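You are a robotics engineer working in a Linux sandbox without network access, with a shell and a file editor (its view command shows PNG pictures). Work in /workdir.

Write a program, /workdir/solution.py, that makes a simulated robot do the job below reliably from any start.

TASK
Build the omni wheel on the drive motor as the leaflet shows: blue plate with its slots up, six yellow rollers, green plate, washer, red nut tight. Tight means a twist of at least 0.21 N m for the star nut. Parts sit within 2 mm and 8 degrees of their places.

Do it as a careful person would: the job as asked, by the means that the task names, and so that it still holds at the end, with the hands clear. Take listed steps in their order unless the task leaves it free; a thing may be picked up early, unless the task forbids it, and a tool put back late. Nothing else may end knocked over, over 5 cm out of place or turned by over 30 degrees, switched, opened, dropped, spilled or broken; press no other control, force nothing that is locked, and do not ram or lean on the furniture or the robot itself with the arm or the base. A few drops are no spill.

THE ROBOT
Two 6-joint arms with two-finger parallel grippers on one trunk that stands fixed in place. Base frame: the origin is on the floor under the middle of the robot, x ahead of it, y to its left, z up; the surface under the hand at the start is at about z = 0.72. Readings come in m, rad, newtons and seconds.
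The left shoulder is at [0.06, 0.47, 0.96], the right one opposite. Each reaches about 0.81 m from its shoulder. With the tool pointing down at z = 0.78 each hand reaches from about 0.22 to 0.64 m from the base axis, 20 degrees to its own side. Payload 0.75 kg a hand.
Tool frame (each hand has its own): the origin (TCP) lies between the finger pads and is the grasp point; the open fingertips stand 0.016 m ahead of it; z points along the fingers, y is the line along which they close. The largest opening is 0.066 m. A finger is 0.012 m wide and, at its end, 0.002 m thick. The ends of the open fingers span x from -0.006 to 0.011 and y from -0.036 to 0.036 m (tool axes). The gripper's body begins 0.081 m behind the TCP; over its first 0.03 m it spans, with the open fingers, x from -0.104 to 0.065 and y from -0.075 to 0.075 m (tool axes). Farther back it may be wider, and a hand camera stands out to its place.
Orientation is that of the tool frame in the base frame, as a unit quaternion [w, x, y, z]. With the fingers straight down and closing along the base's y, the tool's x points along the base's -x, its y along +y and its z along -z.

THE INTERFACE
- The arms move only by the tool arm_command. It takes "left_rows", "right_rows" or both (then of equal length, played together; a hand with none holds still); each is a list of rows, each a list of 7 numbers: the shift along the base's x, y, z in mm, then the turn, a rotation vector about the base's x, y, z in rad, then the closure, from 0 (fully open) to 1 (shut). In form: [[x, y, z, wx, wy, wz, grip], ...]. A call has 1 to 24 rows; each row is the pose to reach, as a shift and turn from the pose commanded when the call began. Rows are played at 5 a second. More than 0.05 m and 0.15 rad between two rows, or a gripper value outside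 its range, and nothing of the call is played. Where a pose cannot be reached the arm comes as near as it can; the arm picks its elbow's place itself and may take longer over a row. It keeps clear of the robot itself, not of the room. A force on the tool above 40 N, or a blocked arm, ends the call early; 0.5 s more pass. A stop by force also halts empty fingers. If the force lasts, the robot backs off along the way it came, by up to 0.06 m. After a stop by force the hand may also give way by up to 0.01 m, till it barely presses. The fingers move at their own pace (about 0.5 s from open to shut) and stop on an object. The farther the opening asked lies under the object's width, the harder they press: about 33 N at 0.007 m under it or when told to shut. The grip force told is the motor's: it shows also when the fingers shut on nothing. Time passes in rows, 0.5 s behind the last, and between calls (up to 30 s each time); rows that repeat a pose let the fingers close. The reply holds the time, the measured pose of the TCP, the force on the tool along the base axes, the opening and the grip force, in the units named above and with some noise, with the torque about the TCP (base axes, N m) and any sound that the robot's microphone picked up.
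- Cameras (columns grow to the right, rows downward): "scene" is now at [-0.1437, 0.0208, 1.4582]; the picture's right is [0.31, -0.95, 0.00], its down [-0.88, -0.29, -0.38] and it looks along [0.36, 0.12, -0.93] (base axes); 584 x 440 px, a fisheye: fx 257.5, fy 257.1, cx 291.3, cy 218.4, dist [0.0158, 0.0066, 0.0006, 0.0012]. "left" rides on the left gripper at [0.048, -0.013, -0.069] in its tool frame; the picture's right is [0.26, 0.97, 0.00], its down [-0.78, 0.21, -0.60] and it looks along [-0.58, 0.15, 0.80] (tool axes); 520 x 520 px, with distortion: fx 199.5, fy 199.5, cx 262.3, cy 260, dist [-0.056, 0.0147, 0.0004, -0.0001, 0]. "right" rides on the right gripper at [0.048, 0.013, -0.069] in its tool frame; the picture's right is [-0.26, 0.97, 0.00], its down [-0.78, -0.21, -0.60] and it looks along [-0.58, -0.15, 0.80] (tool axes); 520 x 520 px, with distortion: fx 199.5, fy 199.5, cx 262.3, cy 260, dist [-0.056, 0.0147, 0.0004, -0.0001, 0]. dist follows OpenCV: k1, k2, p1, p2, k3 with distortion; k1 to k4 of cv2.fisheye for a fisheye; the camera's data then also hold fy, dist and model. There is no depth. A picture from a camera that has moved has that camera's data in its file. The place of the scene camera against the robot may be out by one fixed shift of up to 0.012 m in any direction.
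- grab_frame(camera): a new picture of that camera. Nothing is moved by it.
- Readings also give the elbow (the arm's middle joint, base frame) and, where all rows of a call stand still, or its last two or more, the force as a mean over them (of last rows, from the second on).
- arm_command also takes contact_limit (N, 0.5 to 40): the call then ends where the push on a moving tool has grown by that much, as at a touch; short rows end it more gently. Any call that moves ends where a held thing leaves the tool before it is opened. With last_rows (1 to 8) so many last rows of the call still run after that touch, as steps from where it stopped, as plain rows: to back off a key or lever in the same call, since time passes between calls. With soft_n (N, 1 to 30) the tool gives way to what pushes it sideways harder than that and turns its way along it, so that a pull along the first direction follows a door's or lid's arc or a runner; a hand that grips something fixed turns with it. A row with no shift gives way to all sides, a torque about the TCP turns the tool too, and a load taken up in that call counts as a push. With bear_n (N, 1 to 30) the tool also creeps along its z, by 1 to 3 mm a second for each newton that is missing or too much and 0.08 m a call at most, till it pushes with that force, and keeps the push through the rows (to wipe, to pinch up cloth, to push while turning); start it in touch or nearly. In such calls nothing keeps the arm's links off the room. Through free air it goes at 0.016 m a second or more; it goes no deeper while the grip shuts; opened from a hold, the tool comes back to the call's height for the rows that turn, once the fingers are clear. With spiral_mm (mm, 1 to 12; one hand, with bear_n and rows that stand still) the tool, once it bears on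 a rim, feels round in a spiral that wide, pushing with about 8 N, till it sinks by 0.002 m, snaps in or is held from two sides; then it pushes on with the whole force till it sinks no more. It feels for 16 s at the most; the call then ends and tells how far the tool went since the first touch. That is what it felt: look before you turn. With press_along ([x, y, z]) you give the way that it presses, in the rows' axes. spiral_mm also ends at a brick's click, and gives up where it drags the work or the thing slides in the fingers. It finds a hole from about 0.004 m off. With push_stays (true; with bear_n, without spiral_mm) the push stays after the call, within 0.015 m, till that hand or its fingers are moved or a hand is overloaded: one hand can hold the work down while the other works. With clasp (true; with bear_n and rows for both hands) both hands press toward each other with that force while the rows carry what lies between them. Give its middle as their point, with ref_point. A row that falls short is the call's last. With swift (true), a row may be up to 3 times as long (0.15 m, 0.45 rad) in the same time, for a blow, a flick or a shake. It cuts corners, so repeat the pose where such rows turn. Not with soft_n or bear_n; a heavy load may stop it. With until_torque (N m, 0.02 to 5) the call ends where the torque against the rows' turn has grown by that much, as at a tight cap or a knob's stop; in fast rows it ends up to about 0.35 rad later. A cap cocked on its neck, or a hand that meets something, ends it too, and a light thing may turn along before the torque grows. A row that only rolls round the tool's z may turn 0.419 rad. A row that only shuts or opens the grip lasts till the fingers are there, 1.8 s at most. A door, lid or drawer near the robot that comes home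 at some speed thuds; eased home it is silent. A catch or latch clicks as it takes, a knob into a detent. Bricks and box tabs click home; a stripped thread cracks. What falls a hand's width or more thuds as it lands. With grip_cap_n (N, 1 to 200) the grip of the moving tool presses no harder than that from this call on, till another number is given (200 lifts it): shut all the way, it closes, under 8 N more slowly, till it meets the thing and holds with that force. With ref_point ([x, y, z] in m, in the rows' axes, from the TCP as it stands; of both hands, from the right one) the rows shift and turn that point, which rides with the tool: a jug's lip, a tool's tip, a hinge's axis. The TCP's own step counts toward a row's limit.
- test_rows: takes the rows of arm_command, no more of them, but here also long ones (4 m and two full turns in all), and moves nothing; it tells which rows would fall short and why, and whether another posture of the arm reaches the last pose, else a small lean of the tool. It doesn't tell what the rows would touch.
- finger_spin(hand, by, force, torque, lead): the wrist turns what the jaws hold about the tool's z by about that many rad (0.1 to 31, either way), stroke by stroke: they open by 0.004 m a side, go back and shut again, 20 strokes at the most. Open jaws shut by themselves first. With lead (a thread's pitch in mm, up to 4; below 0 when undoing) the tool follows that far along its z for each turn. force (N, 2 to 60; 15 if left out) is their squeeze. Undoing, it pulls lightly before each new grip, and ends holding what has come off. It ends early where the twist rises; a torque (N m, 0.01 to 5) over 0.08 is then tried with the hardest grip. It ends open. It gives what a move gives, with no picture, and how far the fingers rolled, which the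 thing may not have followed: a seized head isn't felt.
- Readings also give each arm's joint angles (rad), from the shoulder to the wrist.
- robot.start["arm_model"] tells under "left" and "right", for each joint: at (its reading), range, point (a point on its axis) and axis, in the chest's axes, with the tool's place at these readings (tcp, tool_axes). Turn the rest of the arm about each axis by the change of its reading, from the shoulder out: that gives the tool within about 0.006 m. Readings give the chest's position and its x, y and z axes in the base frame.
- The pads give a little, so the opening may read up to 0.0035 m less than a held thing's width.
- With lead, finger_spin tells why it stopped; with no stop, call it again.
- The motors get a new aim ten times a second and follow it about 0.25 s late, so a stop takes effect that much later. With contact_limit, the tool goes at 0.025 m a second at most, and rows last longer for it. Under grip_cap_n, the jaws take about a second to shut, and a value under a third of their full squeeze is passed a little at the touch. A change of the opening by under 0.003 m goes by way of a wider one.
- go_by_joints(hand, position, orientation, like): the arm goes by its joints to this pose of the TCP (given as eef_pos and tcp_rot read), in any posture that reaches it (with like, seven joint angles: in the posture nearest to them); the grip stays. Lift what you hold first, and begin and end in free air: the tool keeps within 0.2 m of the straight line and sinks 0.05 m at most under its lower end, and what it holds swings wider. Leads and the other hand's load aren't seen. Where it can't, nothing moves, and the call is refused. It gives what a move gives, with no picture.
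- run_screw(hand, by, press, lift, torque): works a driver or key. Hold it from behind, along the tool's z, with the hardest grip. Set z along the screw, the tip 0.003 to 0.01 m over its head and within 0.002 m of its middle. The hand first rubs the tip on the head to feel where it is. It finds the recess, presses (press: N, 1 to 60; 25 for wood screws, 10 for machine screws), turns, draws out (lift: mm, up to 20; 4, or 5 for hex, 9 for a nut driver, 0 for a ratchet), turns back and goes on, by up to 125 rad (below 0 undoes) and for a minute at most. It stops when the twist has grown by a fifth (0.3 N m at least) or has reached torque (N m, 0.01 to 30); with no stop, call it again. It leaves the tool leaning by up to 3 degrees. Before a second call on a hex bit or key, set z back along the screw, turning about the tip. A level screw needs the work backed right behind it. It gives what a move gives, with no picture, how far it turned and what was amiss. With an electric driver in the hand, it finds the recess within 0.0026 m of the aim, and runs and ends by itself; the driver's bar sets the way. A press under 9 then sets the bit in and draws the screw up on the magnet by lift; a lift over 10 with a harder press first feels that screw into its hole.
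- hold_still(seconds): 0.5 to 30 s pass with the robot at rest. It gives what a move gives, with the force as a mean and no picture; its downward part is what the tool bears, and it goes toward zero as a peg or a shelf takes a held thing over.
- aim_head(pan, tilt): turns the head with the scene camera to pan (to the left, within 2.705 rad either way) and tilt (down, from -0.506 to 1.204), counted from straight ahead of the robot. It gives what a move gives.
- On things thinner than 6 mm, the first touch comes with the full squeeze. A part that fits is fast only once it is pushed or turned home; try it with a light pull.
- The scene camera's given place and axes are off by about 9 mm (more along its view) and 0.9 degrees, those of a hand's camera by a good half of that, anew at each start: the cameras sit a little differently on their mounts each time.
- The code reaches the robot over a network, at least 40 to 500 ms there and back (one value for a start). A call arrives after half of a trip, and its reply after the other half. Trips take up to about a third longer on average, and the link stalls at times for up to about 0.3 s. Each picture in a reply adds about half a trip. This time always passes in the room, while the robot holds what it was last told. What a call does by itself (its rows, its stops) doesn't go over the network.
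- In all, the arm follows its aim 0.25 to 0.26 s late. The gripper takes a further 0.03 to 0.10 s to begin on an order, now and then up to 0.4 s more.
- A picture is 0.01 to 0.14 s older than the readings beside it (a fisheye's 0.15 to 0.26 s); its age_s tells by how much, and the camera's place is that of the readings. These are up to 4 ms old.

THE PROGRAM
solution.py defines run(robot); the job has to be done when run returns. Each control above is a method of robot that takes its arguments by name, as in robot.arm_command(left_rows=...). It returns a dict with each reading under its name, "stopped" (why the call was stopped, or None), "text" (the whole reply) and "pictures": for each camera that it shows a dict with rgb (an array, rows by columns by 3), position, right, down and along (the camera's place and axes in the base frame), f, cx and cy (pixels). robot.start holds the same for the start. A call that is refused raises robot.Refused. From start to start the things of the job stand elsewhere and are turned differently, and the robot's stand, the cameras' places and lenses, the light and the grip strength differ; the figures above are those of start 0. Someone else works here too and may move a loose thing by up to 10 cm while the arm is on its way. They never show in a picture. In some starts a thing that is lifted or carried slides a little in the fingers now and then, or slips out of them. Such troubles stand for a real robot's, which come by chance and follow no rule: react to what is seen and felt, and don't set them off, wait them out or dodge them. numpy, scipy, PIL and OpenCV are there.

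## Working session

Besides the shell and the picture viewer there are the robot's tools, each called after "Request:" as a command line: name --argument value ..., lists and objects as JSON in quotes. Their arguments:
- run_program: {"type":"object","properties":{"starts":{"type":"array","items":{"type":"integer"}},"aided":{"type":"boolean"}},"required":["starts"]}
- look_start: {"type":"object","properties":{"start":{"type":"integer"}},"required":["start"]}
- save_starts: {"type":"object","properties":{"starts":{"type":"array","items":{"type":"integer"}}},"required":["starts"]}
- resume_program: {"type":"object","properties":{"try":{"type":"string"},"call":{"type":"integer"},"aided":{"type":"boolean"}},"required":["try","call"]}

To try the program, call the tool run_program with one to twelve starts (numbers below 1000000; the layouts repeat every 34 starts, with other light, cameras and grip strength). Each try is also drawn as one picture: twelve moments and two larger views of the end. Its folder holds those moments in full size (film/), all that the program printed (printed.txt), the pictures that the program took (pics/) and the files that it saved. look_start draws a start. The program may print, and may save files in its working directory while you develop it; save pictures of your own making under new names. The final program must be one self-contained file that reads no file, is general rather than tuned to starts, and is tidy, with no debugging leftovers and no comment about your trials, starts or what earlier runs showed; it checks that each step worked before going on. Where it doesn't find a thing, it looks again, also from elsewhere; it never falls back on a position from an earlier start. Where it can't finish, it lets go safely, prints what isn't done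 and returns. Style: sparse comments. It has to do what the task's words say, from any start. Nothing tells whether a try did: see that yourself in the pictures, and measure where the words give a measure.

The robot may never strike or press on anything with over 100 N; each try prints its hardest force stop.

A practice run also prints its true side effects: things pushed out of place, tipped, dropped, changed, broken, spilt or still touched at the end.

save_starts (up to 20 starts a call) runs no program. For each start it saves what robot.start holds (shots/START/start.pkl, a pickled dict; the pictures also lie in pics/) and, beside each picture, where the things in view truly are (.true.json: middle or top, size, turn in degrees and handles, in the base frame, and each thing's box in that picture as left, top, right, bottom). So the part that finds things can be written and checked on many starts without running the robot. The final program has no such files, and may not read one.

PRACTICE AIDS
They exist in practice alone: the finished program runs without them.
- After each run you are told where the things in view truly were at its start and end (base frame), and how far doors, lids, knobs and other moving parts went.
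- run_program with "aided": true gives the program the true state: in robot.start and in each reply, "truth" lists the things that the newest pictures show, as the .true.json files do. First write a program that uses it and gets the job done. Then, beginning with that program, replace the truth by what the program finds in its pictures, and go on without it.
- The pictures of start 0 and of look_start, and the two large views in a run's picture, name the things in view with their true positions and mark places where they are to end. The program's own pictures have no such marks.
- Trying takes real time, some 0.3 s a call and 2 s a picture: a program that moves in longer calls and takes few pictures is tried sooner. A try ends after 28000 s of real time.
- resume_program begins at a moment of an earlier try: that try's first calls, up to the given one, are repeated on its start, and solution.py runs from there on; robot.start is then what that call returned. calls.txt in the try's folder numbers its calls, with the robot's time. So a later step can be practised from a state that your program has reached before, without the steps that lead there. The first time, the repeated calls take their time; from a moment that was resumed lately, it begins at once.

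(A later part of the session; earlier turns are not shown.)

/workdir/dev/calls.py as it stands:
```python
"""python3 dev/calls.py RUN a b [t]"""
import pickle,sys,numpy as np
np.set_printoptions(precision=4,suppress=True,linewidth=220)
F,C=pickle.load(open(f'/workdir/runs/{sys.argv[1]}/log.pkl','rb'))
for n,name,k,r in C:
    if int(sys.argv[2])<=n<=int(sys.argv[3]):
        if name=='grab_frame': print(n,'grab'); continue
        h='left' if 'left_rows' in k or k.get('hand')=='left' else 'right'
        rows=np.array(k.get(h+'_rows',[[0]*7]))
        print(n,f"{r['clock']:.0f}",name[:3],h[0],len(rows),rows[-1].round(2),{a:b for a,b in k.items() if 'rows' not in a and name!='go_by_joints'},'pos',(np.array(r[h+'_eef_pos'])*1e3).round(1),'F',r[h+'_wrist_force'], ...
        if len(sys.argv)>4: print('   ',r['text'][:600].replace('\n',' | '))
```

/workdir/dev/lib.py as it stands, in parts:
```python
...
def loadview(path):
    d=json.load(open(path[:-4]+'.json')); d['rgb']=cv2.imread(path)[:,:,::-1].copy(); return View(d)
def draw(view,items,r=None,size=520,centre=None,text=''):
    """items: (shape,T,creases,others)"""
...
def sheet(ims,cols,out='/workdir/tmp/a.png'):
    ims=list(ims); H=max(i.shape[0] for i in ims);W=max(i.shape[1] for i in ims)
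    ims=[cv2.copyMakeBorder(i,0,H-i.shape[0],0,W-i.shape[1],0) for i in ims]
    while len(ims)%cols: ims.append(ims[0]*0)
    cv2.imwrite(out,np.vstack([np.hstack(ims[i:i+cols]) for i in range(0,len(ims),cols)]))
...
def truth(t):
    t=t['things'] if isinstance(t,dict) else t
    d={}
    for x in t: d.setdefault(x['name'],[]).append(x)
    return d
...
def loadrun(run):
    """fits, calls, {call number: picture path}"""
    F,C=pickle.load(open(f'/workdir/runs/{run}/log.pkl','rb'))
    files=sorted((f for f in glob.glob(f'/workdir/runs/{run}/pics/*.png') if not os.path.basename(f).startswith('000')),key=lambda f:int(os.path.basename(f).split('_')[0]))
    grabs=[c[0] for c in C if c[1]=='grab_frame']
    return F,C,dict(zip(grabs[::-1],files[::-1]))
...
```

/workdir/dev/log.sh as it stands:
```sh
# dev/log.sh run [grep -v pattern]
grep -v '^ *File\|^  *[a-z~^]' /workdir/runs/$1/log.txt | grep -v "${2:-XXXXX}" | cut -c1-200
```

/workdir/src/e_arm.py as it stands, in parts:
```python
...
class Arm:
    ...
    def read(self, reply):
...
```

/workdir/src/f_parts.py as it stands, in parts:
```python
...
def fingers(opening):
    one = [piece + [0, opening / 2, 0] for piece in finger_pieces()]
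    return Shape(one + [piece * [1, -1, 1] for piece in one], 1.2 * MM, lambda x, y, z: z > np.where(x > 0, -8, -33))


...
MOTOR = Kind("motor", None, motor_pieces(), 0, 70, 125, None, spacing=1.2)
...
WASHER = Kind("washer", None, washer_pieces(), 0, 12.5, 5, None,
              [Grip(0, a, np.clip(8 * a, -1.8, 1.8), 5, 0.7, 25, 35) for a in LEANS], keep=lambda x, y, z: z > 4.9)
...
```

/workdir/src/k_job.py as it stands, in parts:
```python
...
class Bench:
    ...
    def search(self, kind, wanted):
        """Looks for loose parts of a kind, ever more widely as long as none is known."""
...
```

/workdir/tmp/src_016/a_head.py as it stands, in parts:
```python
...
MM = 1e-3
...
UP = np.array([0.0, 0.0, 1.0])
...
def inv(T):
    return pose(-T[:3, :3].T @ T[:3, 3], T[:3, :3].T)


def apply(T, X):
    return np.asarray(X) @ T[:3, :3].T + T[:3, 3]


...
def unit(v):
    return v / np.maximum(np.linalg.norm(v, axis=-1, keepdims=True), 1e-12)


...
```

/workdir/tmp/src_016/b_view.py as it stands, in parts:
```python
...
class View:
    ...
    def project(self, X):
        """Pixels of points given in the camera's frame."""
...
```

View /workdir/runs/019_start18/film.png

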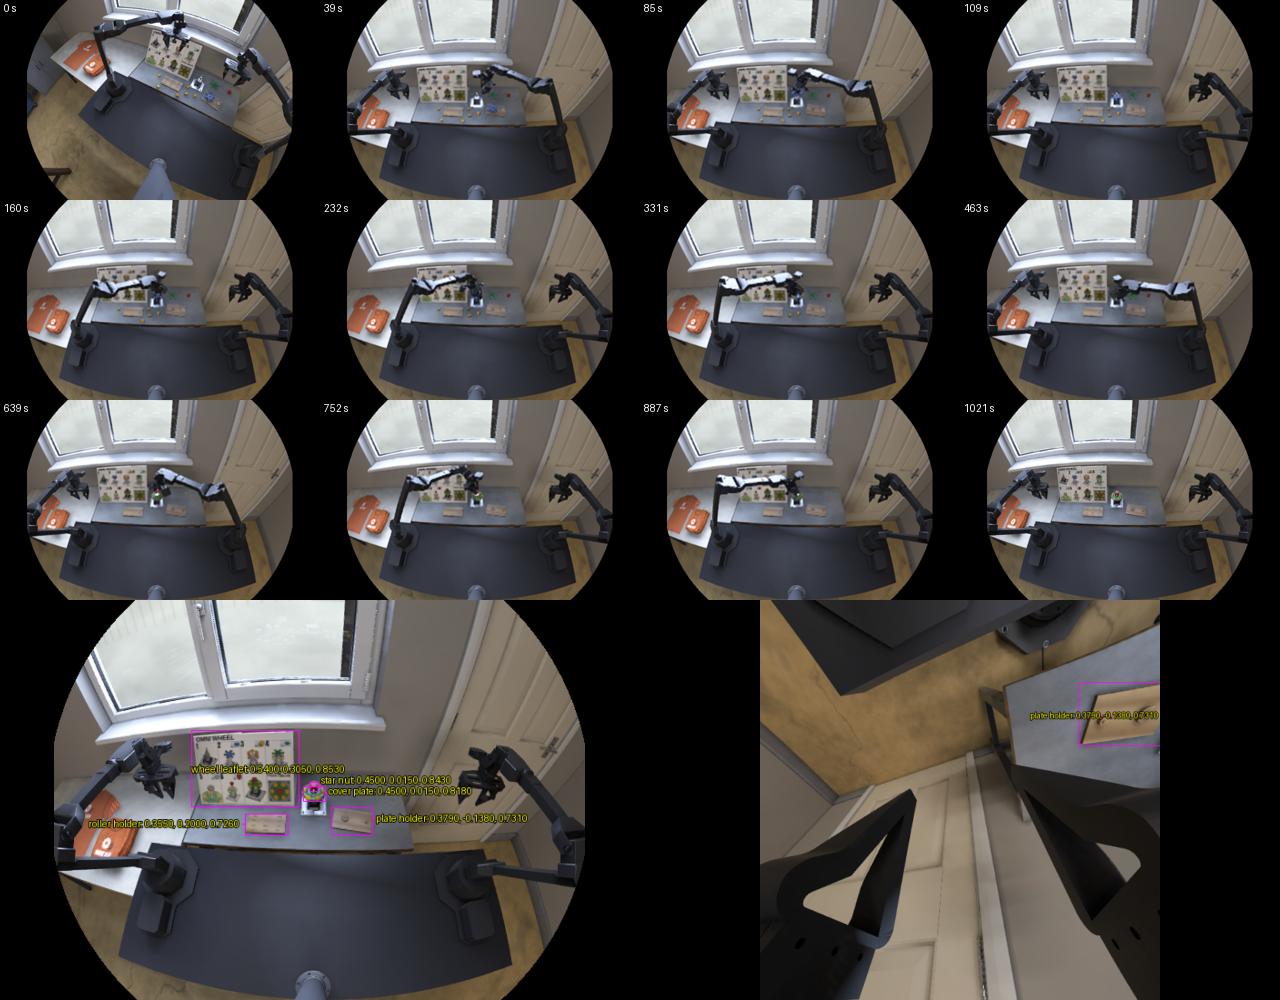

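```bash
cd /workdir && for s in 22 29 31 18; do echo == $s; n=$(grep "plan.*washer" runs/019_start$s/log.txt | head -1 | awk '{print $1}'); sh dev/log.sh 019_start$s "fit#\|follow\|slide\|checkpoint\|gate\|choose\|stroke\|miss" | awk -v n=$n '$1>=n && $1<n+135' | grep -v nut | cut -c1-175 | head -34; done
```

```text
== 22
 291   483 sits [0.6, 0.2, -0.5, -0.8, 0.4, 3.8] green plate@[449.8, 60.2, 815.3] yaw 29.1 tilt 0.2 | err [-0.2, -4.8, -2.7] yaw -0.9 tilt 0
 291   483 plan right washer@[382.3, -192.7, 741.9] yaw 0.2 tilt 0.2 | err [-3.7, -3.7, 0.9] yaw 0.0 tilt 0 5 0
 294   492 seen washer@[383.1, -192.9, 739.7] yaw 0.2 tilt 0.3 | err [-2.9, -3.9, -1.3] yaw 0.0 tilt 0
 297   500 seen washer@[382.5, -192.5, 740.9] yaw 0.4 tilt 0.3 | err [-3.5, -3.5, -0.1] yaw -0.0 tilt 0
 300   508 seen washer@[383.0, -192.7, 740.1] yaw 0.2 tilt 0.1 | err [-3.0, -3.7, -0.9] yaw -0.0 tilt 0
 303   512 seen washer@[383.1, -192.8, 740.6] yaw 0.2 tilt 0.2 | err [-2.9, -3.8, -0.4] yaw 0.0 tilt 0
 305   515 landed [0.0, 0.4, 0.6, -0.2, 0.0, 0.1]
 307   517 closed 0.025 32.9
 309   519 held [-0.9, 0.4, -0.7, 1.2, 0.1, -0.7] washer@[383.6, -193.3, 776.3] yaw -0.0 tilt 1.0 | err [-3.4, -4.3, -1.7] yaw -0.0 tilt 2
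 311   524 held [-0.4, 0.4, -1.2, 1.5, -0.1, -0.8] washer@[445.1, 60.5, 878.2] yaw -60.4 tilt 0.7 | err [-1.9, -4.5, -1.8] yaw 0.0 tilt 1
 314   528 held [-0.3, 0.4, -1.5, 1.6, 0.1, -0.8] washer@[449.6, 59.0, 853.8] yaw -60.8 tilt 0.8 | err [-1.4, -5.0, -1.2] yaw 0.0 tilt 1
 321   537 held [-0.2, 0.5, -1.8, 1.6, 0.3, -0.8] washer@[448.2, 58.9, 853.9] yaw -60.9 tilt 0.8 | err [-0.8, -5.1, -1.1] yaw -0.0 tilt 1
 328   545 held [-0.1, 0.5, -2.1, 1.7, 0.5, -0.7] washer@[448.1, 59.5, 855.3] yaw -60.5 tilt 1.1 | err [-1.9, -4.5, -0.7] yaw 0.0 tilt 1
 330   548 landed [-0.4, -0.3, 0.3, 1.1, -0.9, -0.1]
 337   557 down 10.806693570884152
 337   557 trouble the washer doesn't go down
 341   562 held [-2.8, -0.1, 8.5, 0.2, 37.9, 0.2] washer@[446.3, 56.8, 859.6] yaw -70.0 tilt 37.8 | err [-3.7, -7.2, -7.4] yaw 0.0 tilt 26
 344   569 held [-7.9, 1.3, 11.4, -1.1, 57.3, 4.6] washer@[445.6, 59.8, 858.6] yaw -76.5 tilt 20.6 | err [-2.4, -1.2, -4.4] yaw 0.0 tilt 11
 347   575 held [-5.4, 0.9, 4.6, -3.6, 35.2, 5.3] washer@[447.6, 60.3, 855.5] yaw -70.4 tilt 22.4 | err [-2.4, -1.7, -4.5] yaw -0.0 tilt 32
 350   580 held [-5.4, 1.3, 4.6, -3.1, 35.2, 4.7] washer@[448.5, 61.7, 856.5] yaw -75.1 tilt 1.0 | err [-3.5, -3.3, -3.5] yaw -0.0 tilt 11
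 352   584 landed [-0.8, -0.1, 0.7, 0.7, 0.6, -0.8]
 356   588 down 18.359902351002376
 356   588 trouble the washer doesn't go down
 358   591 stopover inf 94 None
 358   591 Traceback (most recent call last):
== 29
 360   573 sits [-0.1, 0.4, 0.6, -0.4, 0.7, 0.6] green plate@[445.6, -86.6, 816.2] yaw 149.3 tilt 1.0 | err [-4.4, -1.6, -1.8] yaw -0.7 tilt 0
 360   573 plan right washer@[393.9, -288.7, 744.6] yaw 0.4 tilt 0.2 | err [-6.1, 2.3, 3.6] yaw 0.0 tilt 0 2 0
 363   584 seen washer@[394.5, -291.9, 740.8] yaw 0.3 tilt 0.2 | err [-5.5, -0.9, -0.2] yaw -0.0 tilt 0
 366   588 seen washer@[394.3, -292.3, 740.1] yaw 0.3 tilt 0.3 | err [-5.7, -1.3, -0.9] yaw -0.0 tilt 0
 373   597 seen washer@[394.2, -292.5, 739.9] yaw 0.3 tilt 0.3 | err [-5.8, -1.5, -1.1] yaw -0.0 tilt 0
 375   599 landed [0.8, 0.5, -0.2, 0.1, 0.3, -0.2]
 377   601 closed 0.0247 32.9
 379   603 held [0.5, 0.6, -0.6, 2.4, 1.0, 0.0] washer@[393.4, -293.9, 776.8] yaw 0.2 tilt 1.9 | err [-5.6, -1.9, -2.2] yaw 0.0 tilt 3
 381   609 held [0.8, 0.7, -1.1, 2.8, 0.7, 0.0] washer@[445.0, -87.0, 879.1] yaw 119.3 tilt 0.8 | err [-4.0, -2.0, -0.9] yaw -0.0 tilt 2
 384   614 held [1.1, 0.8, -1.3, 3.0, 0.4, -0.2] washer@[446.0, -86.8, 853.4] yaw 120.0 tilt 0.2 | err [-5.0, -1.8, -0.6] yaw -0.0 tilt 1
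 386   616 landed [0.1, -0.2, 0.3, 0.1, 0.1, 0.0]
 392   623 down 2.5570562388097517
 392   623 trouble the washer doesn't go down
 396   628 held [1.1, 0.8, -1.5, 3.1, 0.3, -0.2] washer@[445.3, -86.8, 874.6] yaw 120.1 tilt 0.1 | err [-5.7, -1.8, -0.4] yaw -0.0 tilt 1
 399   632 held [1.3, 0.9, -1.7, 3.2, 0.3, -0.4] washer@[445.3, -86.8, 854.5] yaw 120.2 tilt 0.3 | err [-5.7, -1.8, -0.5] yaw 0.0 tilt 1
 403   637 landed [0.1, -0.1, 0.8, 0.8, -0.4, 0.3]
 410   645 down 2.256051112340396
 410   645 trouble the washer doesn't go down
 414   650 held [1.2, 0.8, -1.5, 3.2, 0.8, -0.4] washer@[444.5, -87.1, 870.9] yaw 119.7 tilt 1.0 | err [-5.5, -2.1, -1.1] yaw -0.0 tilt 7
 417   653 held [0.9, 0.8, -1.2, 3.3, 1.3, -0.4] washer@[446.1, -86.5, 854.3] yaw 119.9 tilt 0.1 | err [-4.9, -1.5, -0.7] yaw -0.0 tilt 5
 419   656 landed [0.4, -0.4, -0.3, 0.0, -0.2, -0.1]
 425   663 down 2.3258364721762126
 425   663 trouble the washer doesn't go down
 427   666 stopover inf 97 None
 427   666 Traceback (most recent call last):
== 31
 330   516 sits [-1.0, 0.7, 0.3, -0.7, -0.9, -0.2] green plate@[448.4, -36.5, 817.9] yaw 92.6 tilt 0.5 | err [-1.6, -1.5, -0.1] yaw 0.6 tilt 0
 330   516 plan right washer@[379.6, -229.4, 739.8] yaw -1.0 tilt 0.2 | err [-1.4, -2.4, -1.2] yaw 0.0 tilt 0 0 0
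 334   532 seen washer@[379.0, -229.5, 741.0] yaw -0.0 tilt 0.1 | err [-2.0, -2.5, -0.0] yaw 0.0 tilt 0
 337   539 seen washer@[379.1, -228.9, 742.0] yaw -0.1 tilt 0.2 | err [-1.9, -1.9, 1.0] yaw 0.0 tilt 0
 340   543 seen washer@[378.9, -229.0, 742.0] yaw -0.1 tilt 0.1 | err [-2.1, -2.0, 1.0] yaw -0.0 tilt 0
 343   546 landed [-0.8, -0.1, -0.3, 0.2, -0.8, 0.2]
 345   548 closed 0.0241 20.7
 347   550 held [2.5, -0.4, 1.8, -0.7, -4.4, -0.5] washer@[378.2, -226.1, 781.4] yaw 0.1 tilt 4.1 | err [-1.8, -2.1, -0.6] yaw 0.0 tilt 0
 349   553 held [2.7, -0.3, 1.6, -0.7, -4.8, -0.5] washer@[449.6, -36.5, 878.0] yaw -44.6 tilt 0.4 | err [-1.4, -1.5, -1.0] yaw 0.0 tilt 4
 352   556 held [2.8, -0.4, 1.5, -0.8, -4.9, -0.5] washer@[449.6, -37.1, 856.8] yaw -45.1 tilt 0.1 | err [-1.4, -2.1, -0.2] yaw 0.0 tilt 5
 354   559 landed [-0.4, 0.3, 0.2, -0.1, 0.1, 0.4]
 360   566 down 2.1379589531823617
 360   566 trouble the washer doesn't go down
 364   571 held [2.9, -0.2, 1.3, -0.6, -5.3, -0.4] washer@[448.8, -36.5, 877.9] yaw -45.2 tilt 0.5 | err [-1.2, -2.5, -0.1] yaw -0.0 tilt 1
 367   574 held [3.2, -0.2, 1.0, -0.4, -5.7, -0.3] washer@[449.7, -36.9, 856.1] yaw -44.6 tilt 0.6 | err [-1.3, -1.9, 0.1] yaw 0.0 tilt 1
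 374   582 held [3.3, -0.1, 0.8, -0.2, -6.2, -0.2] washer@[449.9, -35.9, 856.7] yaw -44.9 tilt 0.4 | err [-1.1, -1.9, 0.7] yaw -0.0 tilt 1
 376   585 landed [-0.6, 0.1, 0.5, 0.2, -0.2, -0.1]
 382   591 down 2.2785442472851303
 382   591 trouble the washer doesn't go down
 387   605 held [3.7, 0.3, 0.8, -0.1, -6.8, -0.2] washer@[449.4, -38.4, 876.8] yaw -135.3 tilt 0.9 | err [-0.6, -3.4, 2.8] yaw -0.0 tilt 7
 390   608 held [3.8, 0.4, 1.3, 0.0, -6.7, -0.1] washer@[449.4, -36.6, 855.8] yaw -134.8 tilt 0.2 | err [-0.6, -2.6, 2.8] yaw -0.0 tilt 7
 392   611 landed [0.6, 0.2, 0.3, -0.2, -0.2, -0.1]
 398   618 down 2.364080499309029
 398   618 trouble the washer doesn't go down
 400   621 stopover 5.242617745903871 1 [ 0.3285 -0.3691  0.72  ]
 402   628 held [4.0, 0.3, 1.0, 0.1, -7.3, -0.0] washer@[326.1, -371.2, 759.6] yaw 104.7 tilt 0.9 | err [-2.9, -2.2, 0.6] yaw 0.0 tilt 1
 405   631 held [4.1, 0.4, 1.0, 0.4, -7.3, 0.1] washer@[329.0, -368.5, 737.9] yaw 105.1 tilt 0.4 | err [-2.0, -2.5, 0.9] yaw 0.0 tilt 0
 407   633 landed [-0.3, -0.6, 0.2, 0.0, 0.4, -0.2]
 414   641 STOPPED stopped in row 3 (right hand): the force on the tool passed its limit at 41 N (the readings are from after the stop); the commanded pose is now the measured
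 414   641 trouble stopped in row 3 (right hand): the force on the tool passed its limit at 41 N (the readings are from after the stop); the commanded pose is now the measured
 420   652 held [3.9, 0.3, 1.3, -0.1, -7.4, -0.1] washer@[449.2, -37.0, 878.1] yaw -59.8 tilt 0.4 | err [-0.8, -2.0, 1.1] yaw 0.0 tilt 3
 423   655 held [3.8, 0.0, 1.4, -0.7, -7.6, -0.2] washer@[449.1, -36.0, 855.7] yaw -60.0 tilt 0.8 | err [-0.9, -2.0, 0.7] yaw -0.0 tilt 3
 425   658 landed [-0.1, -0.2, 0.3, 0.3, 0.7, 0.1]
 431   664 down 2.5217822556266034
== 18
 294   538 sits [0.2, 0.2, 0.5, -0.2, 0.1, 0.2] green plate@[453.6, 17.0, 816.9] yaw 28.3 tilt 0.7 | err [3.6, 2.0, -1.1] yaw 0.3 tilt 0
 294   538 plan right washer@[372.1, -189.8, 743.3] yaw 1.4 tilt 0.2 | err [3.1, 2.2, 2.3] yaw -0.0 tilt 0 4 0
 297   548 seen washer@[373.6, -190.6, 740.9] yaw 1.0 tilt 0.2 | err [4.6, 1.4, -0.1] yaw 0.0 tilt 0
 300   552 seen washer@[373.6, -190.8, 741.3] yaw 0.8 tilt 0.2 | err [4.6, 1.2, 0.3] yaw -0.0 tilt 0
 302   555 landed [-0.4, 0.4, 0.3, -0.3, 0.2, -0.2]
 304   558 closed 0.0242 33.0
 306   560 held [-1.1, 0.3, -0.2, 0.8, 0.3, -0.0] washer@[373.8, -190.8, 778.6] yaw 0.3 tilt 0.9 | err [3.8, 1.2, -0.4] yaw -0.0 tilt 1
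 308   565 held [-0.8, 0.1, -0.3, 0.8, -0.2, -0.0] washer@[452.3, 17.3, 877.5] yaw -74.7 tilt 0.2 | err [3.3, 2.3, -1.5] yaw -0.0 tilt 0
 311   569 held [-0.7, 0.1, -0.2, 0.6, -0.3, -0.0] washer@[454.2, 16.6, 855.4] yaw -75.0 tilt 0.6 | err [3.2, 1.6, -0.6] yaw -0.0 tilt 0
 315   575 landed [-0.2, -0.4, 0.3, -0.1, -0.3, 0.8]
 319   580 down 16.682775049597808
 319   580 trouble the washer doesn't go down
 323   585 held [-1.1, 0.2, 0.0, 0.7, 0.6, -0.0] washer@[453.3, 17.5, 872.9] yaw -75.1 tilt 1.4 | err [3.3, 2.5, -1.1] yaw 0.0 tilt 3
 326   589 held [-1.3, 0.2, 0.2, 0.7, 1.2, 0.0] washer@[454.4, 18.0, 857.7] yaw -74.6 tilt 0.2 | err [3.4, 2.0, -0.3] yaw -0.0 tilt 1
 329   594 landed [0.3, 0.1, 0.3, 0.6, -0.7, 0.3]
 334   601 down 0.9365389431940097
 338   606 sits [-0.3, 0.9, 0.6, 0.3, 1.0, -0.2] washer@[453.2, 17.9, 827.1] yaw -75.2 tilt 1.0 | err [3.2, 1.9, -0.9] yaw 0.0 tilt 0
 347   623 landed [-0.6, 0.3, -0.3, 0.2, -0.6, 0.2]
 349   626 closed 0.0269 32.9
 358   640 landed [-0.2, -0.4, 0.7, -0.2, 0.3, 1.0]
 365   649 down -0.4032368265388664
 382   685 landed [0.1, -0.1, 0.7, 0.0, -0.0, 0.2]
 384   688 closed 0.0268 32.8
 390   702 closed 0.0274 33.1
 396   717 closed 0.0271 32.5
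 402   732 closed 0.0273 32.8
 408   747 closed 0.0272 32.8
 414   762 closed 0.0269 32.6
 420   777 closed 0.027 33.3
 425   791 closed 0.0273 33.1
```

```bash
cd /workdir && sh dev/log.sh 019_start22 "checkpoint" | awk '$1>=311 && $1<=338' | cut -c1-165; sh dev/log.sh 019_start18 "checkpoint\|follow" | awk '$1>=311 && $1<=319' | cut -c1-165; python3 dev/calls.py 019_start22 330 337 | cut -c1-170
```

```text
 311      fit#129 washer pic 311 share 0.88 n 34 odd 2 blur 0.7 d [-0.1, 0.3, -2.2, -0.4, -0.1, -0.2]
 311   524 held [-0.4, 0.4, -1.2, 1.5, -0.1, -0.8] washer@[445.1, 60.5, 878.2] yaw -60.4 tilt 0.7 | err [-1.9, -4.5, -1.8] yaw 0.0 tilt 1
 311      fit#130 motor pic 311 share 0.85 n 162 odd 0 blur 1.9 d [0.6, -0.6, -0.3, 0.1, -0.0, 0.0]
 312   527   follow r err [0.5, -1.7, -3.5, -0.6, 0.2, 0.0] half [2.3, 9.7, 7.1, 2.0, 1.8, 3.1] bend 0.68
 313   528   slide [-0.5, 1.8, -2.5] extra [-1.8, 0.3, -2.3] err [0.9, -1.4, -1.8] | q-pred [-2.4, 1.8, 2.3, 0.3, -1.7, 1.2] pred [2, 5, 0, 0, -8, 0]
 314      fit#131 washer pic 314 share 0.87 n 34 odd 1 blur 0.6 d [-0.0, 0.2, -1.2, 0.2, -0.1, -0.1]
 314   528 held [-0.3, 0.4, -1.5, 1.6, 0.1, -0.8] washer@[449.6, 59.0, 853.8] yaw -60.8 tilt 0.8 | err [-1.4, -5.0, -1.2] yaw 0.0 tilt 1
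 314      fit#132 motor pic 314 share 0.87 n 179 odd 1 blur 0.3 d [-0.2, -0.1, -0.0, -0.0, -0.0, 0.1]
 314   528 gate [-0.6, 1.6, 1.5, 0.8, -0.3, 0.1]
 315   530   slide [-0.7, 1.4, -3.3] extra [0.1, -0.1, -0.7] err [0.9, -1.2, -1.3] | q-pred [-2.0, 1.7, 0.3, -0.7, 0.9, -1.7] pred [2, 6, 0, 0, -7, 0]
 316   531   slide [-1.0, 1.1, -1.9] extra [-0.5, -0.7, -1.5] err [0.9, -1.1, -0.9] | q-pred [-2.1, -0.5, 4.1, 0.3, -3.4, -0.9] pred [2, 0, 7, 0, -11, 2]
 317   532   slide [-0.9, 1.1, 0.9] extra [2.1, 1.9, 4.3] err [-0.7, -0.4, -1.8] | q-pred [1.5, -0.7, 6.9, -3.6, -5.1, 1.2] pred [1, 11, -27, 0, 27, 5]
 318   533   slide [0.7, 0.4, 1.8] extra [3.8, -2.8, 0.1] err [-0.1, 0.9, -0.4] | q-pred [1.3, 2.9, -4.2, -1.6, 0.4, 1.8] pred [-1, 3, -12, 2, 10, -3]
 319   536   follow r err [-0.4, -1.4, -9.5, -0.4, 0.3, -0.2] half [3.5, 9.6, 7.7, 3.6, 2.5, 4.1] bend 0.70
 320   537   slide [0.4, 1.4, 3.5] extra [0.3, 0.6, -1.5] err [-0.5, -1.5, -1.8] | q-pred [-0.1, 0.6, 4.1, -1.1, 0.9, 1.0] pred [0, 0, -12, 0, 10, 0]
 321      fit#133 washer pic 321 share 0.85 n 33 odd 1 blur 0.6 d [0.0, 0.2, -1.3, 0.2, -0.1, -0.1]
 321   537 held [-0.2, 0.5, -1.8, 1.6, 0.3, -0.8] washer@[448.2, 58.9, 853.9] yaw -60.9 tilt 0.8 | err [-0.8, -5.1, -1.1] yaw -0.0 tilt 1
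 321      fit#134 motor pic 321 share 0.86 n 177 odd 1 blur 0.2 d [-0.2, -0.1, 0.3, -0.0, 0.0, -0.0]
 321   537 gate [0.8, 1.7, 1.5, 0.7, -0.5, 0.2]
 322   538   slide [0.6, 1.5, -3.3] extra [1.3, -0.6, -3.5] err [0.2, 0.0, 1.2] | q-pred [0.5, -0.0, -3.6, -0.9, 4.1, 1.3] pred [0, 10, -8, 1, -3, -1]
 323   540   slide [-0.3, -0.1, -4.4] extra [-1.5, -2.1, 1.8] err [0.4, 0.1, 1.9] | q-pred [-0.9, -0.5, -5.8, 2.6, 6.6, -2.1] pred [0, 0, 17, 2, -21, -3]
 324   541   slide [-0.4, -0.1, -1.9] extra [1.6, 2.1, -0.6] err [1.0, 0.7, -0.3] | q-pred [0.1, 6.1, -10.5, -1.2, 3.7, 1.0] pred [0, 3, 0, 0, 0, 0]
 325   542   slide [-1.0, -0.7, 0.3] extra [1.6, 0.6, 6.2] err [1.7, 0.8, 4.0] | q-pred [-1.4, 0.8, -15.7, 0.6, 12.6, -1.0] pred [0, 0, -1, 0, 7, 0]
 326   544   follow r err [-0.3, -1.1, -6.1, -0.7, 0.6, 0.1] half [3.4, 9.5, 7.5, 3.7, 3.0, 4.2] bend 0.68
 327   545   slide [0.4, 1.2, 0.1] extra [0.9, 1.0, -0.7] err [-0.6, -1.0, -0.3] | q-pred [-0.9, -2.6, 5.3, 2.7, 0.5, -2.6] pred [1, 5, -10, 0, 4, 0]
 328      fit#135 washer pic 328 share 0.85 n 34 odd 1 blur 0.6 d [0.0, 0.2, -1.1, 0.2, -0.1, -0.1]
 328   545 held [-0.1, 0.5, -2.1, 1.7, 0.5, -0.7] washer@[448.1, 59.5, 855.3] yaw -60.5 tilt 1.1 | err [-1.9, -4.5, -0.7] yaw 0.0 tilt 1
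 328      fit#136 motor pic 328 share 0.85 n 174 odd 2 blur 0.2 d [0.2, 0.1, 0.3, 0.0, 0.1, 0.1]
 328   545 gate [0.8, 1.3, 0.2, 0.9, -0.8, -0.1]
 329   547   slide [0.7, 1.2, -4.6] extra [0.3, 0.4, 0.3] err [-0.7, -0.9, 0.0] | q-pred [0.0, -5.2, 9.5, -0.0, -3.4, -0.1] pred [0, 14, -11, 0, 0, 0]
 330   548   slide [0.6, 0.8, -3.2] extra [0.2, 0.3, 0.2] err [0.4, 0.3, -0.3] | q-pred [0.1, 1.9, -2.4, -1.2, -0.8, 1.2] pred [0, 10, -8, 0, 0, 0]
 330   548 landed [-0.4, -0.3, 0.3, 1.1, -0.9, -0.1]
 331   550   slide [-0.4, -0.4, -5.3] extra [0.7, 1.1, 0.5] err [1.0, 1.2, 3.6] | q-pred [0.1, -4.3, -1.0, -0.8, -0.9, 1.2] pred [0, 8, 0, 0, -6, 0]
 332   551   slide [-1.0, -1.2, -3.6] extra [-1.4, -1.6, 3.9] err [1.8, 1.6, 1.2] | q-pred [-0.8, -1.9, -0.9, 1.2, -6.8, -0.5] pred [0, 0, 16, 0, -16, 0]
 333   552   slide [-1.8, -1.6, -1.2] extra [0.6, 0.6, 4.2] err [0.2, -0.3, -1.7] | q-pred [-0.3, 0.3, 3.2, -0.6, -3.6, -0.1] pred [1, -4, 11, 0, 0, 0]
 334   553   slide [-0.2, 0.3, -6.3] extra [-0.3, -0.3, -5.3] err [0.5, -0.1, 5.6] | q-pred [-0.5, -2.2, -8.4, -1.4, 7.2, 2.6] pred [1, 0, 17, 1, -19, -2]
 335   554   slide [-0.5, 0.1, -5.6] extra [1.3, 1.8, -0.0] err [0.4, 0.0, 5.5] | q-pred [-0.9, -10.1, 2.9, 1.2, 1.3, -0.4] pred [1, 9, 0, 0, -5, 0]
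 336   556   slide [-0.4, -0.0, -5.5] extra [0.7, 1.0, 1.4] err [0.4, 0.4, 5.1] | q-pred [-0.2, -8.2, -0.6, -0.6, 3.9, 0.3] pred [1, 9, 0, 0, -5, 0]
 337   557   follow r err [-0.1, -0.2, -0.1, -0.0, 0.1, 0.0] half [3.7, 9.6, 8.9, 3.7, 2.6, 4.2] bend 0.70
 337   557 down 10.806693570884152
 337   557 trouble the washer doesn't go down
 311      fit#139 washer pic 311 share 0.88 n 34 odd 0 blur 0.6 d [0.0, -0.0, -0.0, -0.0, 0.2, 0.3]
 311   569 held [-0.7, 0.1, -0.2, 0.6, -0.3, -0.0] washer@[454.2, 16.6, 855.4] yaw -75.0 tilt 0.6 | err [3.2, 1.6, -0.6] yaw -0.0 tilt 0
 311      fit#140 motor pic 311 share 0.91 n 173 odd 1 blur 0.4 d [-0.0, 0.3, -0.2, 0.0, -0.0, 0.1]
 311   569 gate [-0.4, 0.6, 0.9, -0.5, 0.2, 0.0]
 312   571   slide [-0.5, 0.4, -3.9] extra [0.6, -0.6, -0.4] err [-0.0, -1.2, -1.6] | q-pred [-0.1, 0.1, 4.6, -0.4, -1.6, 0.0] pred [0, 4, 6, 0, -10, 0]
 313   572   slide [-0.1, 1.1, -1.6] extra [-5.5, 3.6, -1.2] err [0.3, -1.2, 0.2] | q-pred [-2.2, -2.1, 2.8, 2.6, 0.0, -0.6] pred [3, 3, 0, -6, -5, 16]
 314   574   slide [-0.3, 1.2, -0.2] extra [1.6, 2.0, 3.9] err [-0.5, -0.3, -1.2] | q-pred [0.4, -0.6, 4.9, -0.6, -3.5, 1.6] pred [2, 10, -21, 0, 19, 1]
 315   575   slide [0.5, 0.3, 1.2] extra [-0.1, 0.1, 0.0] err [0.2, 0.4, -0.3] | q-pred [0.1, 1.9, -2.6, -0.1, 0.2, -0.1] pred [0, 1, -6, 0, 5, 0]
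 315   575 landed [-0.2, -0.4, 0.3, -0.1, -0.3, 0.8]
 316   576   slide [-0.2, -0.4, -5.2] extra [0.7, 1.1, 0.3] err [0.4, 1.3, 2.0] | q-pred [0.7, -2.2, -0.8, -0.5, -3.7, -0.9] pred [0, 9, 0, 0, -3, 0]
 317   578   slide [-0.4, -1.3, -2.0] extra [-1.6, -0.7, 2.1] err [0.5, 1.4, 1.5] | q-pred [0.1, -0.6, -5.4, -0.4, 2.3, 1.4] pred [0, 0, 9, 0, -7, 1]
 318   579   slide [-0.5, -1.4, -1.5] extra [0.3, 0.6, 1.8] err [0.4, 1.2, 1.7] | q-pred [-0.1, -2.2, -1.9, 0.0, -1.0, -1.6] pred [0, 0, 6, 0, -2, 0]
 319   580 down 16.682775049597808
 319   580 trouble the washer doesn't go down
330 548 arm r 2 [ 0.75  1.07 -3.08  0.    0.    0.    1.  ] {} pos [448.7  65.3 863.2] F [-6.6, -9.1, 0.8] T [-0.06, 0.08, 0.06] open 0.025 32.8 
331 550 arm r 3 [ 0.3   0.7  -4.76  0.    0.    0.    1.  ] {} pos [449.2  66.1 861.5] F [-6.5, -8.5, 4.0] T [-0.19, 0.11, 0.02] open 0.025 32.9 
332 551 arm r 2 [-2.42 -2.78  0.34  0.    0.    0.    1.  ] {} pos [449.9  66.5 859.1] F [6.1, 8.0, 4.7] T [-0.1, 0.01, 0.0] open 0.0245 32.8 
333 552 arm r 2 [-1.26 -1.03  3.01  0.    0.    0.    1.  ] {} pos [448.3  64.6 856.3] F [7.6, 9.4, -0.7] T [-0.01, 0.03, -0.02] open 0.0244 33.1 
334 553 arm r 3 [ -0.53  -0.   -11.62   0.     0.     0.     1.  ] {} pos [448.5  64.8 855.6] F [2.8, 1.9, 9.0] T [-0.2, 0.14, 0.05] open 0.0236 33.0 
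335 554 arm r 3 [ 0.8   1.82 -5.69  0.    0.    0.    1.  ] {} pos [448.5  64.9 855.4] F [-3.2, -6.2, 8.5] T [-0.2, 0.14, 0.03] open 0.0236 32.9 
336 556 arm r 3 [ 0.26  0.96 -4.06  0.    0.    0.    1.  ] {} pos [448.4  65.2 855.1] F [-11.3, -16.4, 12.9] T [-0.23, 0.18, 0.03] open 0.0236 33.0 
337 557 arm r 2 [ 4.   -2.88 16.89  0.01 -0.01 -0.01  1.  ] {} pos [448.3  65.  855. ] F [-4.7, -6.4, 3.8] T [0.04, -0.08, -0.02] open 0.0236 32.7 
```

```bash
cd /workdir && cat > dev/bias.py <<'EOF'
exec(open('/workdir/dev/lib.py').read())
NM={'blue plate':('slotted plate',-4.0),'roller':('wheel roller',0),'green plate':('cover plate',8),'washer':('thick washer',2.5),'nut':('star nut',12.5)}
R={}
for run in sys.argv[1:]:
    F,C=pickle.load(open(f'/workdir/runs/{run}/log.pkl','rb'))
    tr={n:r['truth'] for n,name,k,r in C if name=='grab_frame' and r.get('truth')}
    for i,f in enumerate(F):
        if f['name']!='motor' or f['share']<0.7 or f['n'] not in tr or f['count']<80: continue
        M=np.round(((f['camera']@f['T'])[:2,3]-[0,0.015])/0.05)*0.05+[0,0.015]; tip=apply(f['T'],[0,0,0.11])
        for g in F[max(i-3,0):i+4]:
            if g['n']==f['n'] and g['name'] in NM and g['share']>0.7:
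                nm,dz=NM[g['name']]; p=apply(g['T'],[0,0,dz*MM]); rel=apply(inv(f['T']),p)
                T=truth(tr[f['n']]).get(nm,[])
                if not T or np.linalg.norm(p)>0.125: continue
                Rb=f['camera'][:3,:3]
                e=min((Rb@(p-tip)-(np.array(t['centre'])-[*M,0.83]) for t in T),key=np.linalg.norm)
                los=Rb@unit(p); side=unit(np.cross(UP,los)); up=np.cross(los,side)
                if np.linalg.norm(e)<0.005 and rel[2]>0.112: R.setdefault((g['name']),{}).setdefault(run,[]).append([e@los,e@side,e@up,g['d'][2]])
for k,v in R.items():
    m=np.array([np.mean(x,0) for x in v.values()])*1e3
    print(k,len(m),'mean',m.mean(0).round(2),'sd between runs',m.std(0).round(2),'los by run',m[:,0].round(1))
EOF
python3 dev/bias.py $(cd runs; ls -d 019_* 017_* | grep -v start3$); python3 - <<'EOF'
import pickle
F,C=pickle.load(open('/workdir/runs/019_start18/log.pkl','rb'))
print([t for t in [r for n,name,k,r in C if name=='grab_frame'][-1]['truth']][:9])
EOF
```

```text
blue plate 12 mean [-0.07 -0.02  0.81  0.16] sd between runs [0.72 0.38 0.34 0.45] los by run [ 0.6  0.3  0.5 -0.7 -0.1 -0.4  1.4 -0.1 -0.2  0.3 -0.8 -1.5]
roller 10 mean [ 0.11 -0.14  0.28  0.2 ] sd between runs [0.83 0.54 0.27 0.29] los by run [-0.4  0.4 -0.3 -1.6  1.2  0.8  0.2  0.5  1.  -0.7]
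green plate 5 mean [ 0.24 -0.16  0.67  0.15] sd between runs [0.85 0.42 0.26 0.25] los by run [ 1.   0.2  1.4 -0.7 -0.7]
washer 6 mean [-1.03 -0.1   0.51 -0.54] sd between runs [1.34 0.17 0.57 1.05] los by run [ 1.   0.3 -1.5 -3.  -1.6 -1.4]
nut 3 mean [ 0.08 -0.01  0.75  0.02] sd between runs [1.21 0.34 0.57 0.26] los by run [ 1.8 -1.  -0.6]
[{'name': 'slotted plate', 'centre': [0.45, 0.015, 0.805], 'size': [0.082, 0.085, 0.01], 'yaw': -152.0, 'tilt': 0, 'foot_top_z': [0.8, 0.81]}, {'name': 'wheel roller', 'centre': [0.48, 0.031, 0.807], 'size': [0.031, 0.021, 0.021], 'yaw': 118.0, 'tilt': 75, 'foot_top_z': [0.794, 0.82]}, {'name': 'wheel roller', 'centre': [0.421, -0.001, 0.807], 'size': [0.031, 0.021, 0.021], 'yaw': 118.0, 'tilt': 15, 'foot_top_z': [0.794, 0.82]}, {'name': 'wheel roller', 'centre': [0.421, 0.034, 0.807], 'size': [0.031, 0.021, 0.021], 'yaw': 58.0, 'tilt': 45, 'foot_top_z': [0.792, 0.822]}, {'name': 'wheel roller', 'centre': [0.451, 0.049, 0.807], 'size': [0.031, 0.021, 0.021], 'yaw': 178.0, 'tilt': 15, 'foot_top_z': [0.794, 0.82]}, {'name': 'wheel roller', 'centre': [0.449, -0.019, 0.807], 'size': [0.031, 0.021, 0.021], 'yaw': 178.0, 'tilt': 15, 'foot_top_z': [0.794, 0.82]}, {'name': 'wheel roller', 'centre': [0.479, -0.003, 0.807], 'size': [0.031, 0.021, 0.021], 'yaw': -121.0, 'tilt': 45, 'foot_top_z': [0.792, 0.822]}, {'name': 'cover plate', 'centre': [0.45, 0.015, 0.818], 'size': [0.082, 0.085, 0.016], 'yaw': 148.0, 'tilt': 0, 'foot_top_z': [0.81, 0.826]}, {'name': 'thick washer', 'centre': [0.45, 0.016, 0.828], 'size': [0.026, 0.025, 0.005], 'yaw': -175.0, 'tilt': 0, 'foot_top_z': [0.826, 0.831]}]
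```

```bash
cd /workdir && python3 - <<'EOF'
exec(open('/workdir/dev/lib.py').read())
ims=[]
for run,i in (('019_start22',135),('019_start18',139),('019_start31',None),('019_start6',None)):
    F,C,P=loadrun(run)
    if i is None: i=[j for j,f in enumerate(F) if f['name']=='washer' and F[min(j+1,len(F)-1)]['name']=='motor'][1]
    f=F[i]; v=loadview(P[f['n']]); fg=[(fingers(f['opening']),inv(f['lens']))]
    ims.append(draw(v,[(WASHER.shape,f['T'],fg),(MOTOR.shape,F[i+1]['T'],fg+[(WASHER.shape,f['T'])])],r=48,size=600,centre=v.project(f['T'][:3,3])+[0,14],text=run))
sheet(ims,2)
EOF
```

```text
(no output)
```

View /workdir/tmp/a.png

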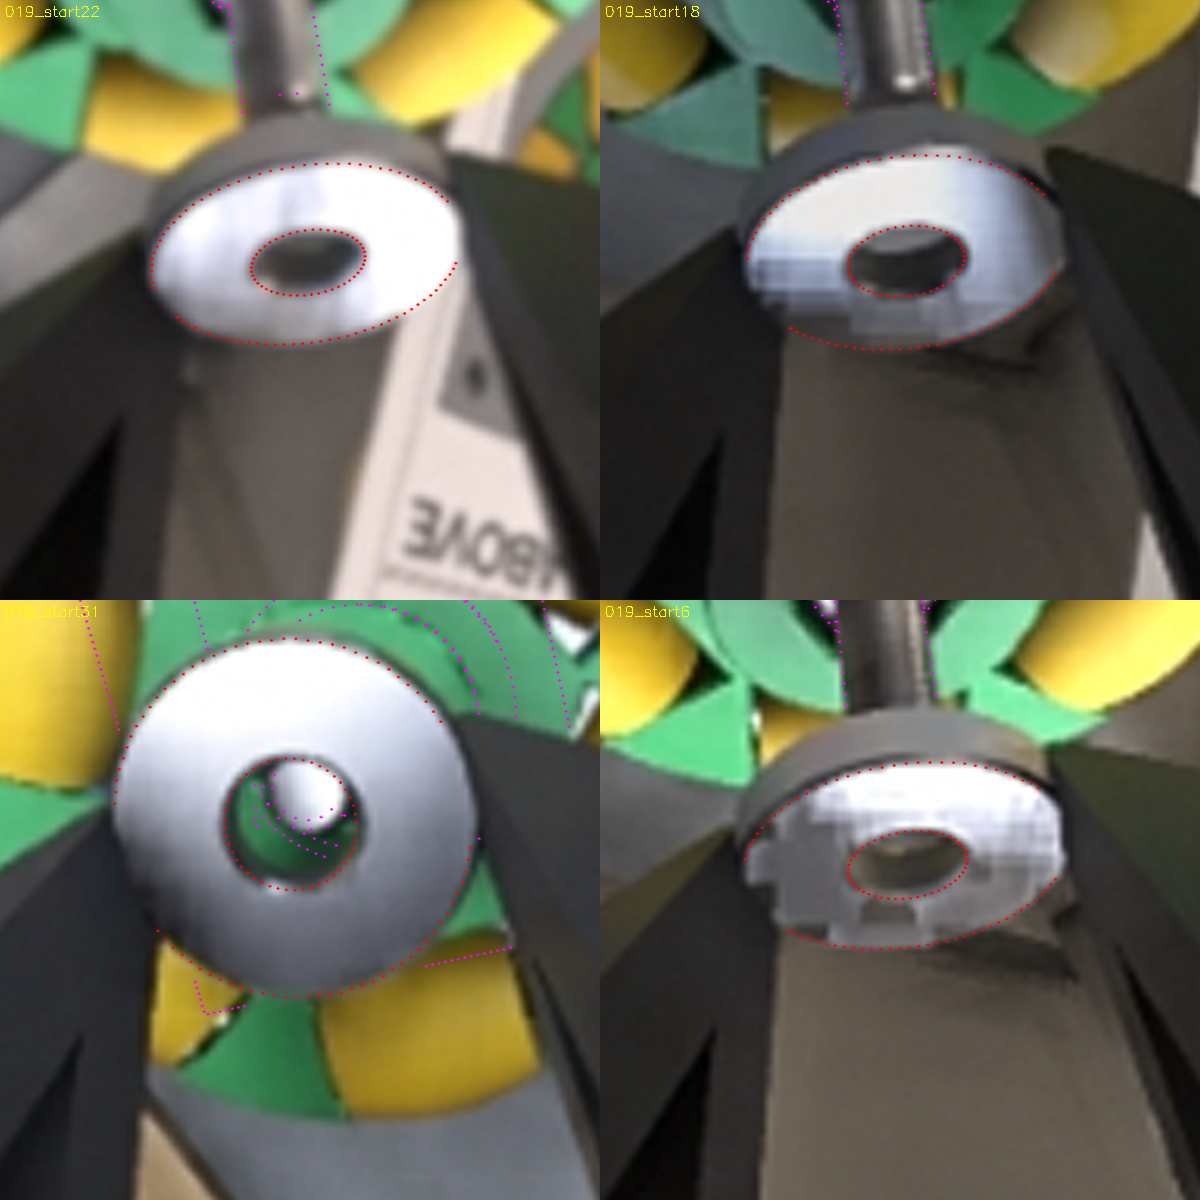

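```bash
cd /workdir && cat > dev/downs.py <<'EOF'
import sys,re,glob
out={}
for d in sorted(glob.glob(f'/workdir/runs/{sys.argv[1]}_start*')):
    seq=None
    for l in open(d+'/log.txt'):
        w=l.split()
        if len(w)<3: continue
        if w[2]=='held': kind=re.search(r'\] (\w+)',l).group(1)
        if w[2]=='landed': seq=[]
        if w[2]=='slide' and seq is not None:
            v=[eval(x) for x in re.findall(r'\[[^\]]*\]',l)]; seq.append(f"{v[0][2]:.0f}>{v[2][2]:.1f}"+(f"({(v[2][0]**2+v[2][1]**2)**.5:.1f})" if len(seq)==0 else ''))
        if w[2]=='down': out.setdefault(kind,[]).append(f"{d.split('start')[1]}:{w[0]} "+' '.join(seq)+f" = {float(w[3]):.1f}"); seq=None
for k in sys.argv[2:]: print(k); print('\n'.join(out.get(k,[])[:22]))
EOF
python3 dev/downs.py 019 blue green washer nut roller
```

```text
blue
0:52 -4>0.0(0.3) -10>-0.9 -11>0.9 -1>0.9 -1>0.9 = 0.9
10:61 -5>-1.0(0.4) -9>-0.8 -11>1.1 -1>1.1 -1>1.0 = 1.0
12:75 -5>2.8(2.2) -3>1.1 -1>-2.0 -8>3.0 -3>2.5 -2>-0.8 -11>0.1 = 0.1
18:44 -4>-0.2(0.1) -10>-1.1 -11>0.7 = 0.7
22:47 -3>0.4(0.5) -10>0.2 -12>1.1 -1>0.8 -1>0.8 = 0.8
29:59 -4>-0.2(0.4) -10>0.1 -12>0.4 = 0.4
31:45 -4>2.0(0.5) -2>1.9 -2>1.8 = 23.9
31:59 -5>-0.1(0.9) -10>-1.7 -10>1.3 -1>1.2 -1>1.2 = 1.2
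4:53 -5>1.0(0.7) -1>-0.7 -9>-0.2 -12>0.5 = 0.5
6:46 -4>2.2(1.0) -2>2.2 -2>2.2 = 24.3
6:59 -6>2.4(0.9) -2>2.3 -2>2.4 = 24.1
6:74 -4>2.4(0.9) -2>2.4 -2>2.4 = 24.2
6:92 -3>-0.3(0.9) -3>-1.1 -2>1.3 -1>1.3 -1>1.1 -4>3.8 -4>3.5 -4>3.3 = -0.5
6:128 -3>2.1(0.5) -2>-0.8 -9>1.4 -1>1.1 -1>-0.9 -11>2.0 -2>1.9 -2>1.9 = 2.0
6:155 -5>2.5(0.5) -2>2.4 -2>2.3 = 24.3
6:170 -5>2.5(0.7) -2>2.5 -2>2.4 = 24.6
6:196 -5>-1.7(1.4) -1>-0.9 -2>1.0 -1>0.9 -1>0.8 -4>3.6 -4>1.9 -2>1.4 = -2.6
6:234 -4>-2.7(1.1) -7>-1.5 -10>1.6 -2>1.6 -2>1.6 = 1.6
green
0:321 -3>0.2(0.2) -6>0.1 -4>-0.8 -2>0.8 -1>0.7 = 0.7
18:290 -4>0.2(0.5) -6>6.1 -6>6.0 -6>-5.3 1>-1.6 -1>1.2 -1>0.8 -1>0.6 = 0.6
22:287 -4>-0.3(0.2) -6>0.0 -4>-0.5 -2>0.3 = 0.3
29:321 -4>0.3(0.4) -3>-0.3 -3>0.8 -1>0.6 -4>1.9 -2>1.6 -2>1.6 = -2.4
29:356 -4>1.8(1.1) -2>-1.3 -5>0.7 -5>0.6 -4>0.8 -1>0.8 -1>0.8 = 0.8
31:326 -4>-0.4(1.1) -6>0.3 -4>1.5 -2>0.8 -1>-0.3 -3>2.2 -2>1.5 -2>0.5 = 0.5
4:308 -4>-0.1(0.4) -6>-0.1 -4>2.0 -2>1.6 -2>-0.8 -2>1.9 -2>1.6 -2>1.3 = 1.3
6:449 -4>1.0(0.5) -1>-0.9 -5>-0.6 -3>0.9 -1>0.4 -3>0.3 = 0.3
washer
0:347 -6>-1.4(0.6) -7>-0.5 -5>-0.3 = -0.3
18:319 -5>2.0(1.4) -2>1.5 -2>1.7 = 16.7
18:334 -5>0.0(0.8) -8>0.6 -8>0.9 -1>0.9 -1>0.9 = 0.9
22:337 -5>3.6(1.6) -4>1.2 -1>-1.7 -6>5.6 -6>5.5 -6>5.1 = 10.8
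22:356 -5>2.9(1.3) -3>2.9 -3>3.0 = 18.4
29:392 -5>-1.3(0.6) -7>-0.0 -6>2.2 -2>1.9 -2>1.9 = 2.6
29:410 -5>3.5(1.1) -4>-2.5 -6>0.2 -6>2.3 -2>2.2 -2>2.1 = 2.3
29:425 -6>-1.3(1.1) -7>-1.5 -5>2.4 -2>2.2 -2>2.2 = 2.3
31:360 -5>0.5(0.2) -8>-0.2 -8>2.7 -3>2.0 -2>1.8 = 2.1
31:382 -5>-0.9(1.4) -7>-0.0 -8>2.3 -2>2.1 -2>2.1 = 2.3
31:398 -5>-0.7(0.6) -7>0.3 -8>3.3 -3>2.9 -3>2.3 = 2.4
31:431 -5>-0.6(0.6) -7>0.4 -8>2.6 -3>2.3 -2>2.2 = 2.5
31:456 -5>2.7(0.8) -3>2.5 -2>-0.2 -8>1.2 -1>0.1 -8>1.6 -2>1.6 -2>1.5 = 1.5
4:353 -4>0.3(0.3) -8>-1.2 -6>1.5 -2>1.5 -2>1.4 = 1.4
6:483 -4>3.6(0.4) -4>2.6 -3>2.1 = 17.3
6:504 -6>-1.1(0.5) -7>-1.6 -5>1.8 -2>1.7 -2>1.5 = 1.5
nut
0:377 -4>0.2(0.5) -3>1.8 -2>-0.4 -2>0.1 = -1.9
18:365 -4>1.6(0.7) -2>1.2 -1>-1.1 -2>-0.3 -2>1.6 -2>1.6 -2>1.6 = -0.4
31:489 -4>-0.1(0.2) -3>0.4 -2>2.4 -2>2.4 -2>2.3 = 0.4
4:389 -4>0.5(0.4) -4>0.3 -2>2.3 -2>2.3 -2>2.2 = 0.4
6:563 -5>1.8(0.5) -2>-2.4 -1>0.5 -2>2.5 -2>2.4 -2>2.3 = 0.5
roller
0:83 -5>0.3(0.2) -4>-0.1 = -0.1
0:109 -6>-0.7(0.4) -5>1.1 -1>0.3 = 0.3
0:166 -5>0.1(0.4) -4>-0.8 = -0.8
0:207 -6>1.0(0.7) -1>-2.0 -3>-0.7 = -0.7
0:244 -4>-0.6(0.5) -4>-0.1 = -0.1
0:280 -6>-0.4(0.8) -3>-0.1 = -0.1
12:162 -3>-0.4(1.1) -3>-0.3 -3>-0.7 -2>0.6 = -3.4
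18:78 -5>-0.1(0.4) -6>0.8 -1>0.5 = 0.5
18:123 -5>-1.5(1.3) -4>-0.4 = -0.4
18:151 -5>-1.2(1.2) -6>0.2 = 0.2
18:187 -6>-0.6(0.7) -6>0.3 = 0.3
18:224 -6>0.4(0.5) -6>0.6 = 0.6
18:250 -6>0.2(0.7) -5>0.4 = 0.4
22:78 -6>1.3(0.8) -1>-0.4 -6>0.7 = 0.7
22:109 -6>-0.7(0.8) -6>0.2 = 0.2
22:139 -5>-0.1(0.5) -7>1.5 -2>-0.7 = -0.7
22:175 -5>0.7(0.5) -8>0.3 = 0.3
22:205 -5>0.7(0.6) -1>0.2 -7>2.5 -2>1.4 -1>1.1 = 1.1
22:256 -6>-0.3(0.4) -7>-0.3 = -0.3
29:101 -5>2.6(1.4) -3>-1.9 -3>2.6 -3>-0.6 = -0.6
29:139 -5>2.0(0.7) -2>-1.4 -6>1.2 -1>0.7 -1>-1.6 = -1.6
29:184 -5>0.9(0.6) -1>-0.1 -6>-0.8 = -0.8
```

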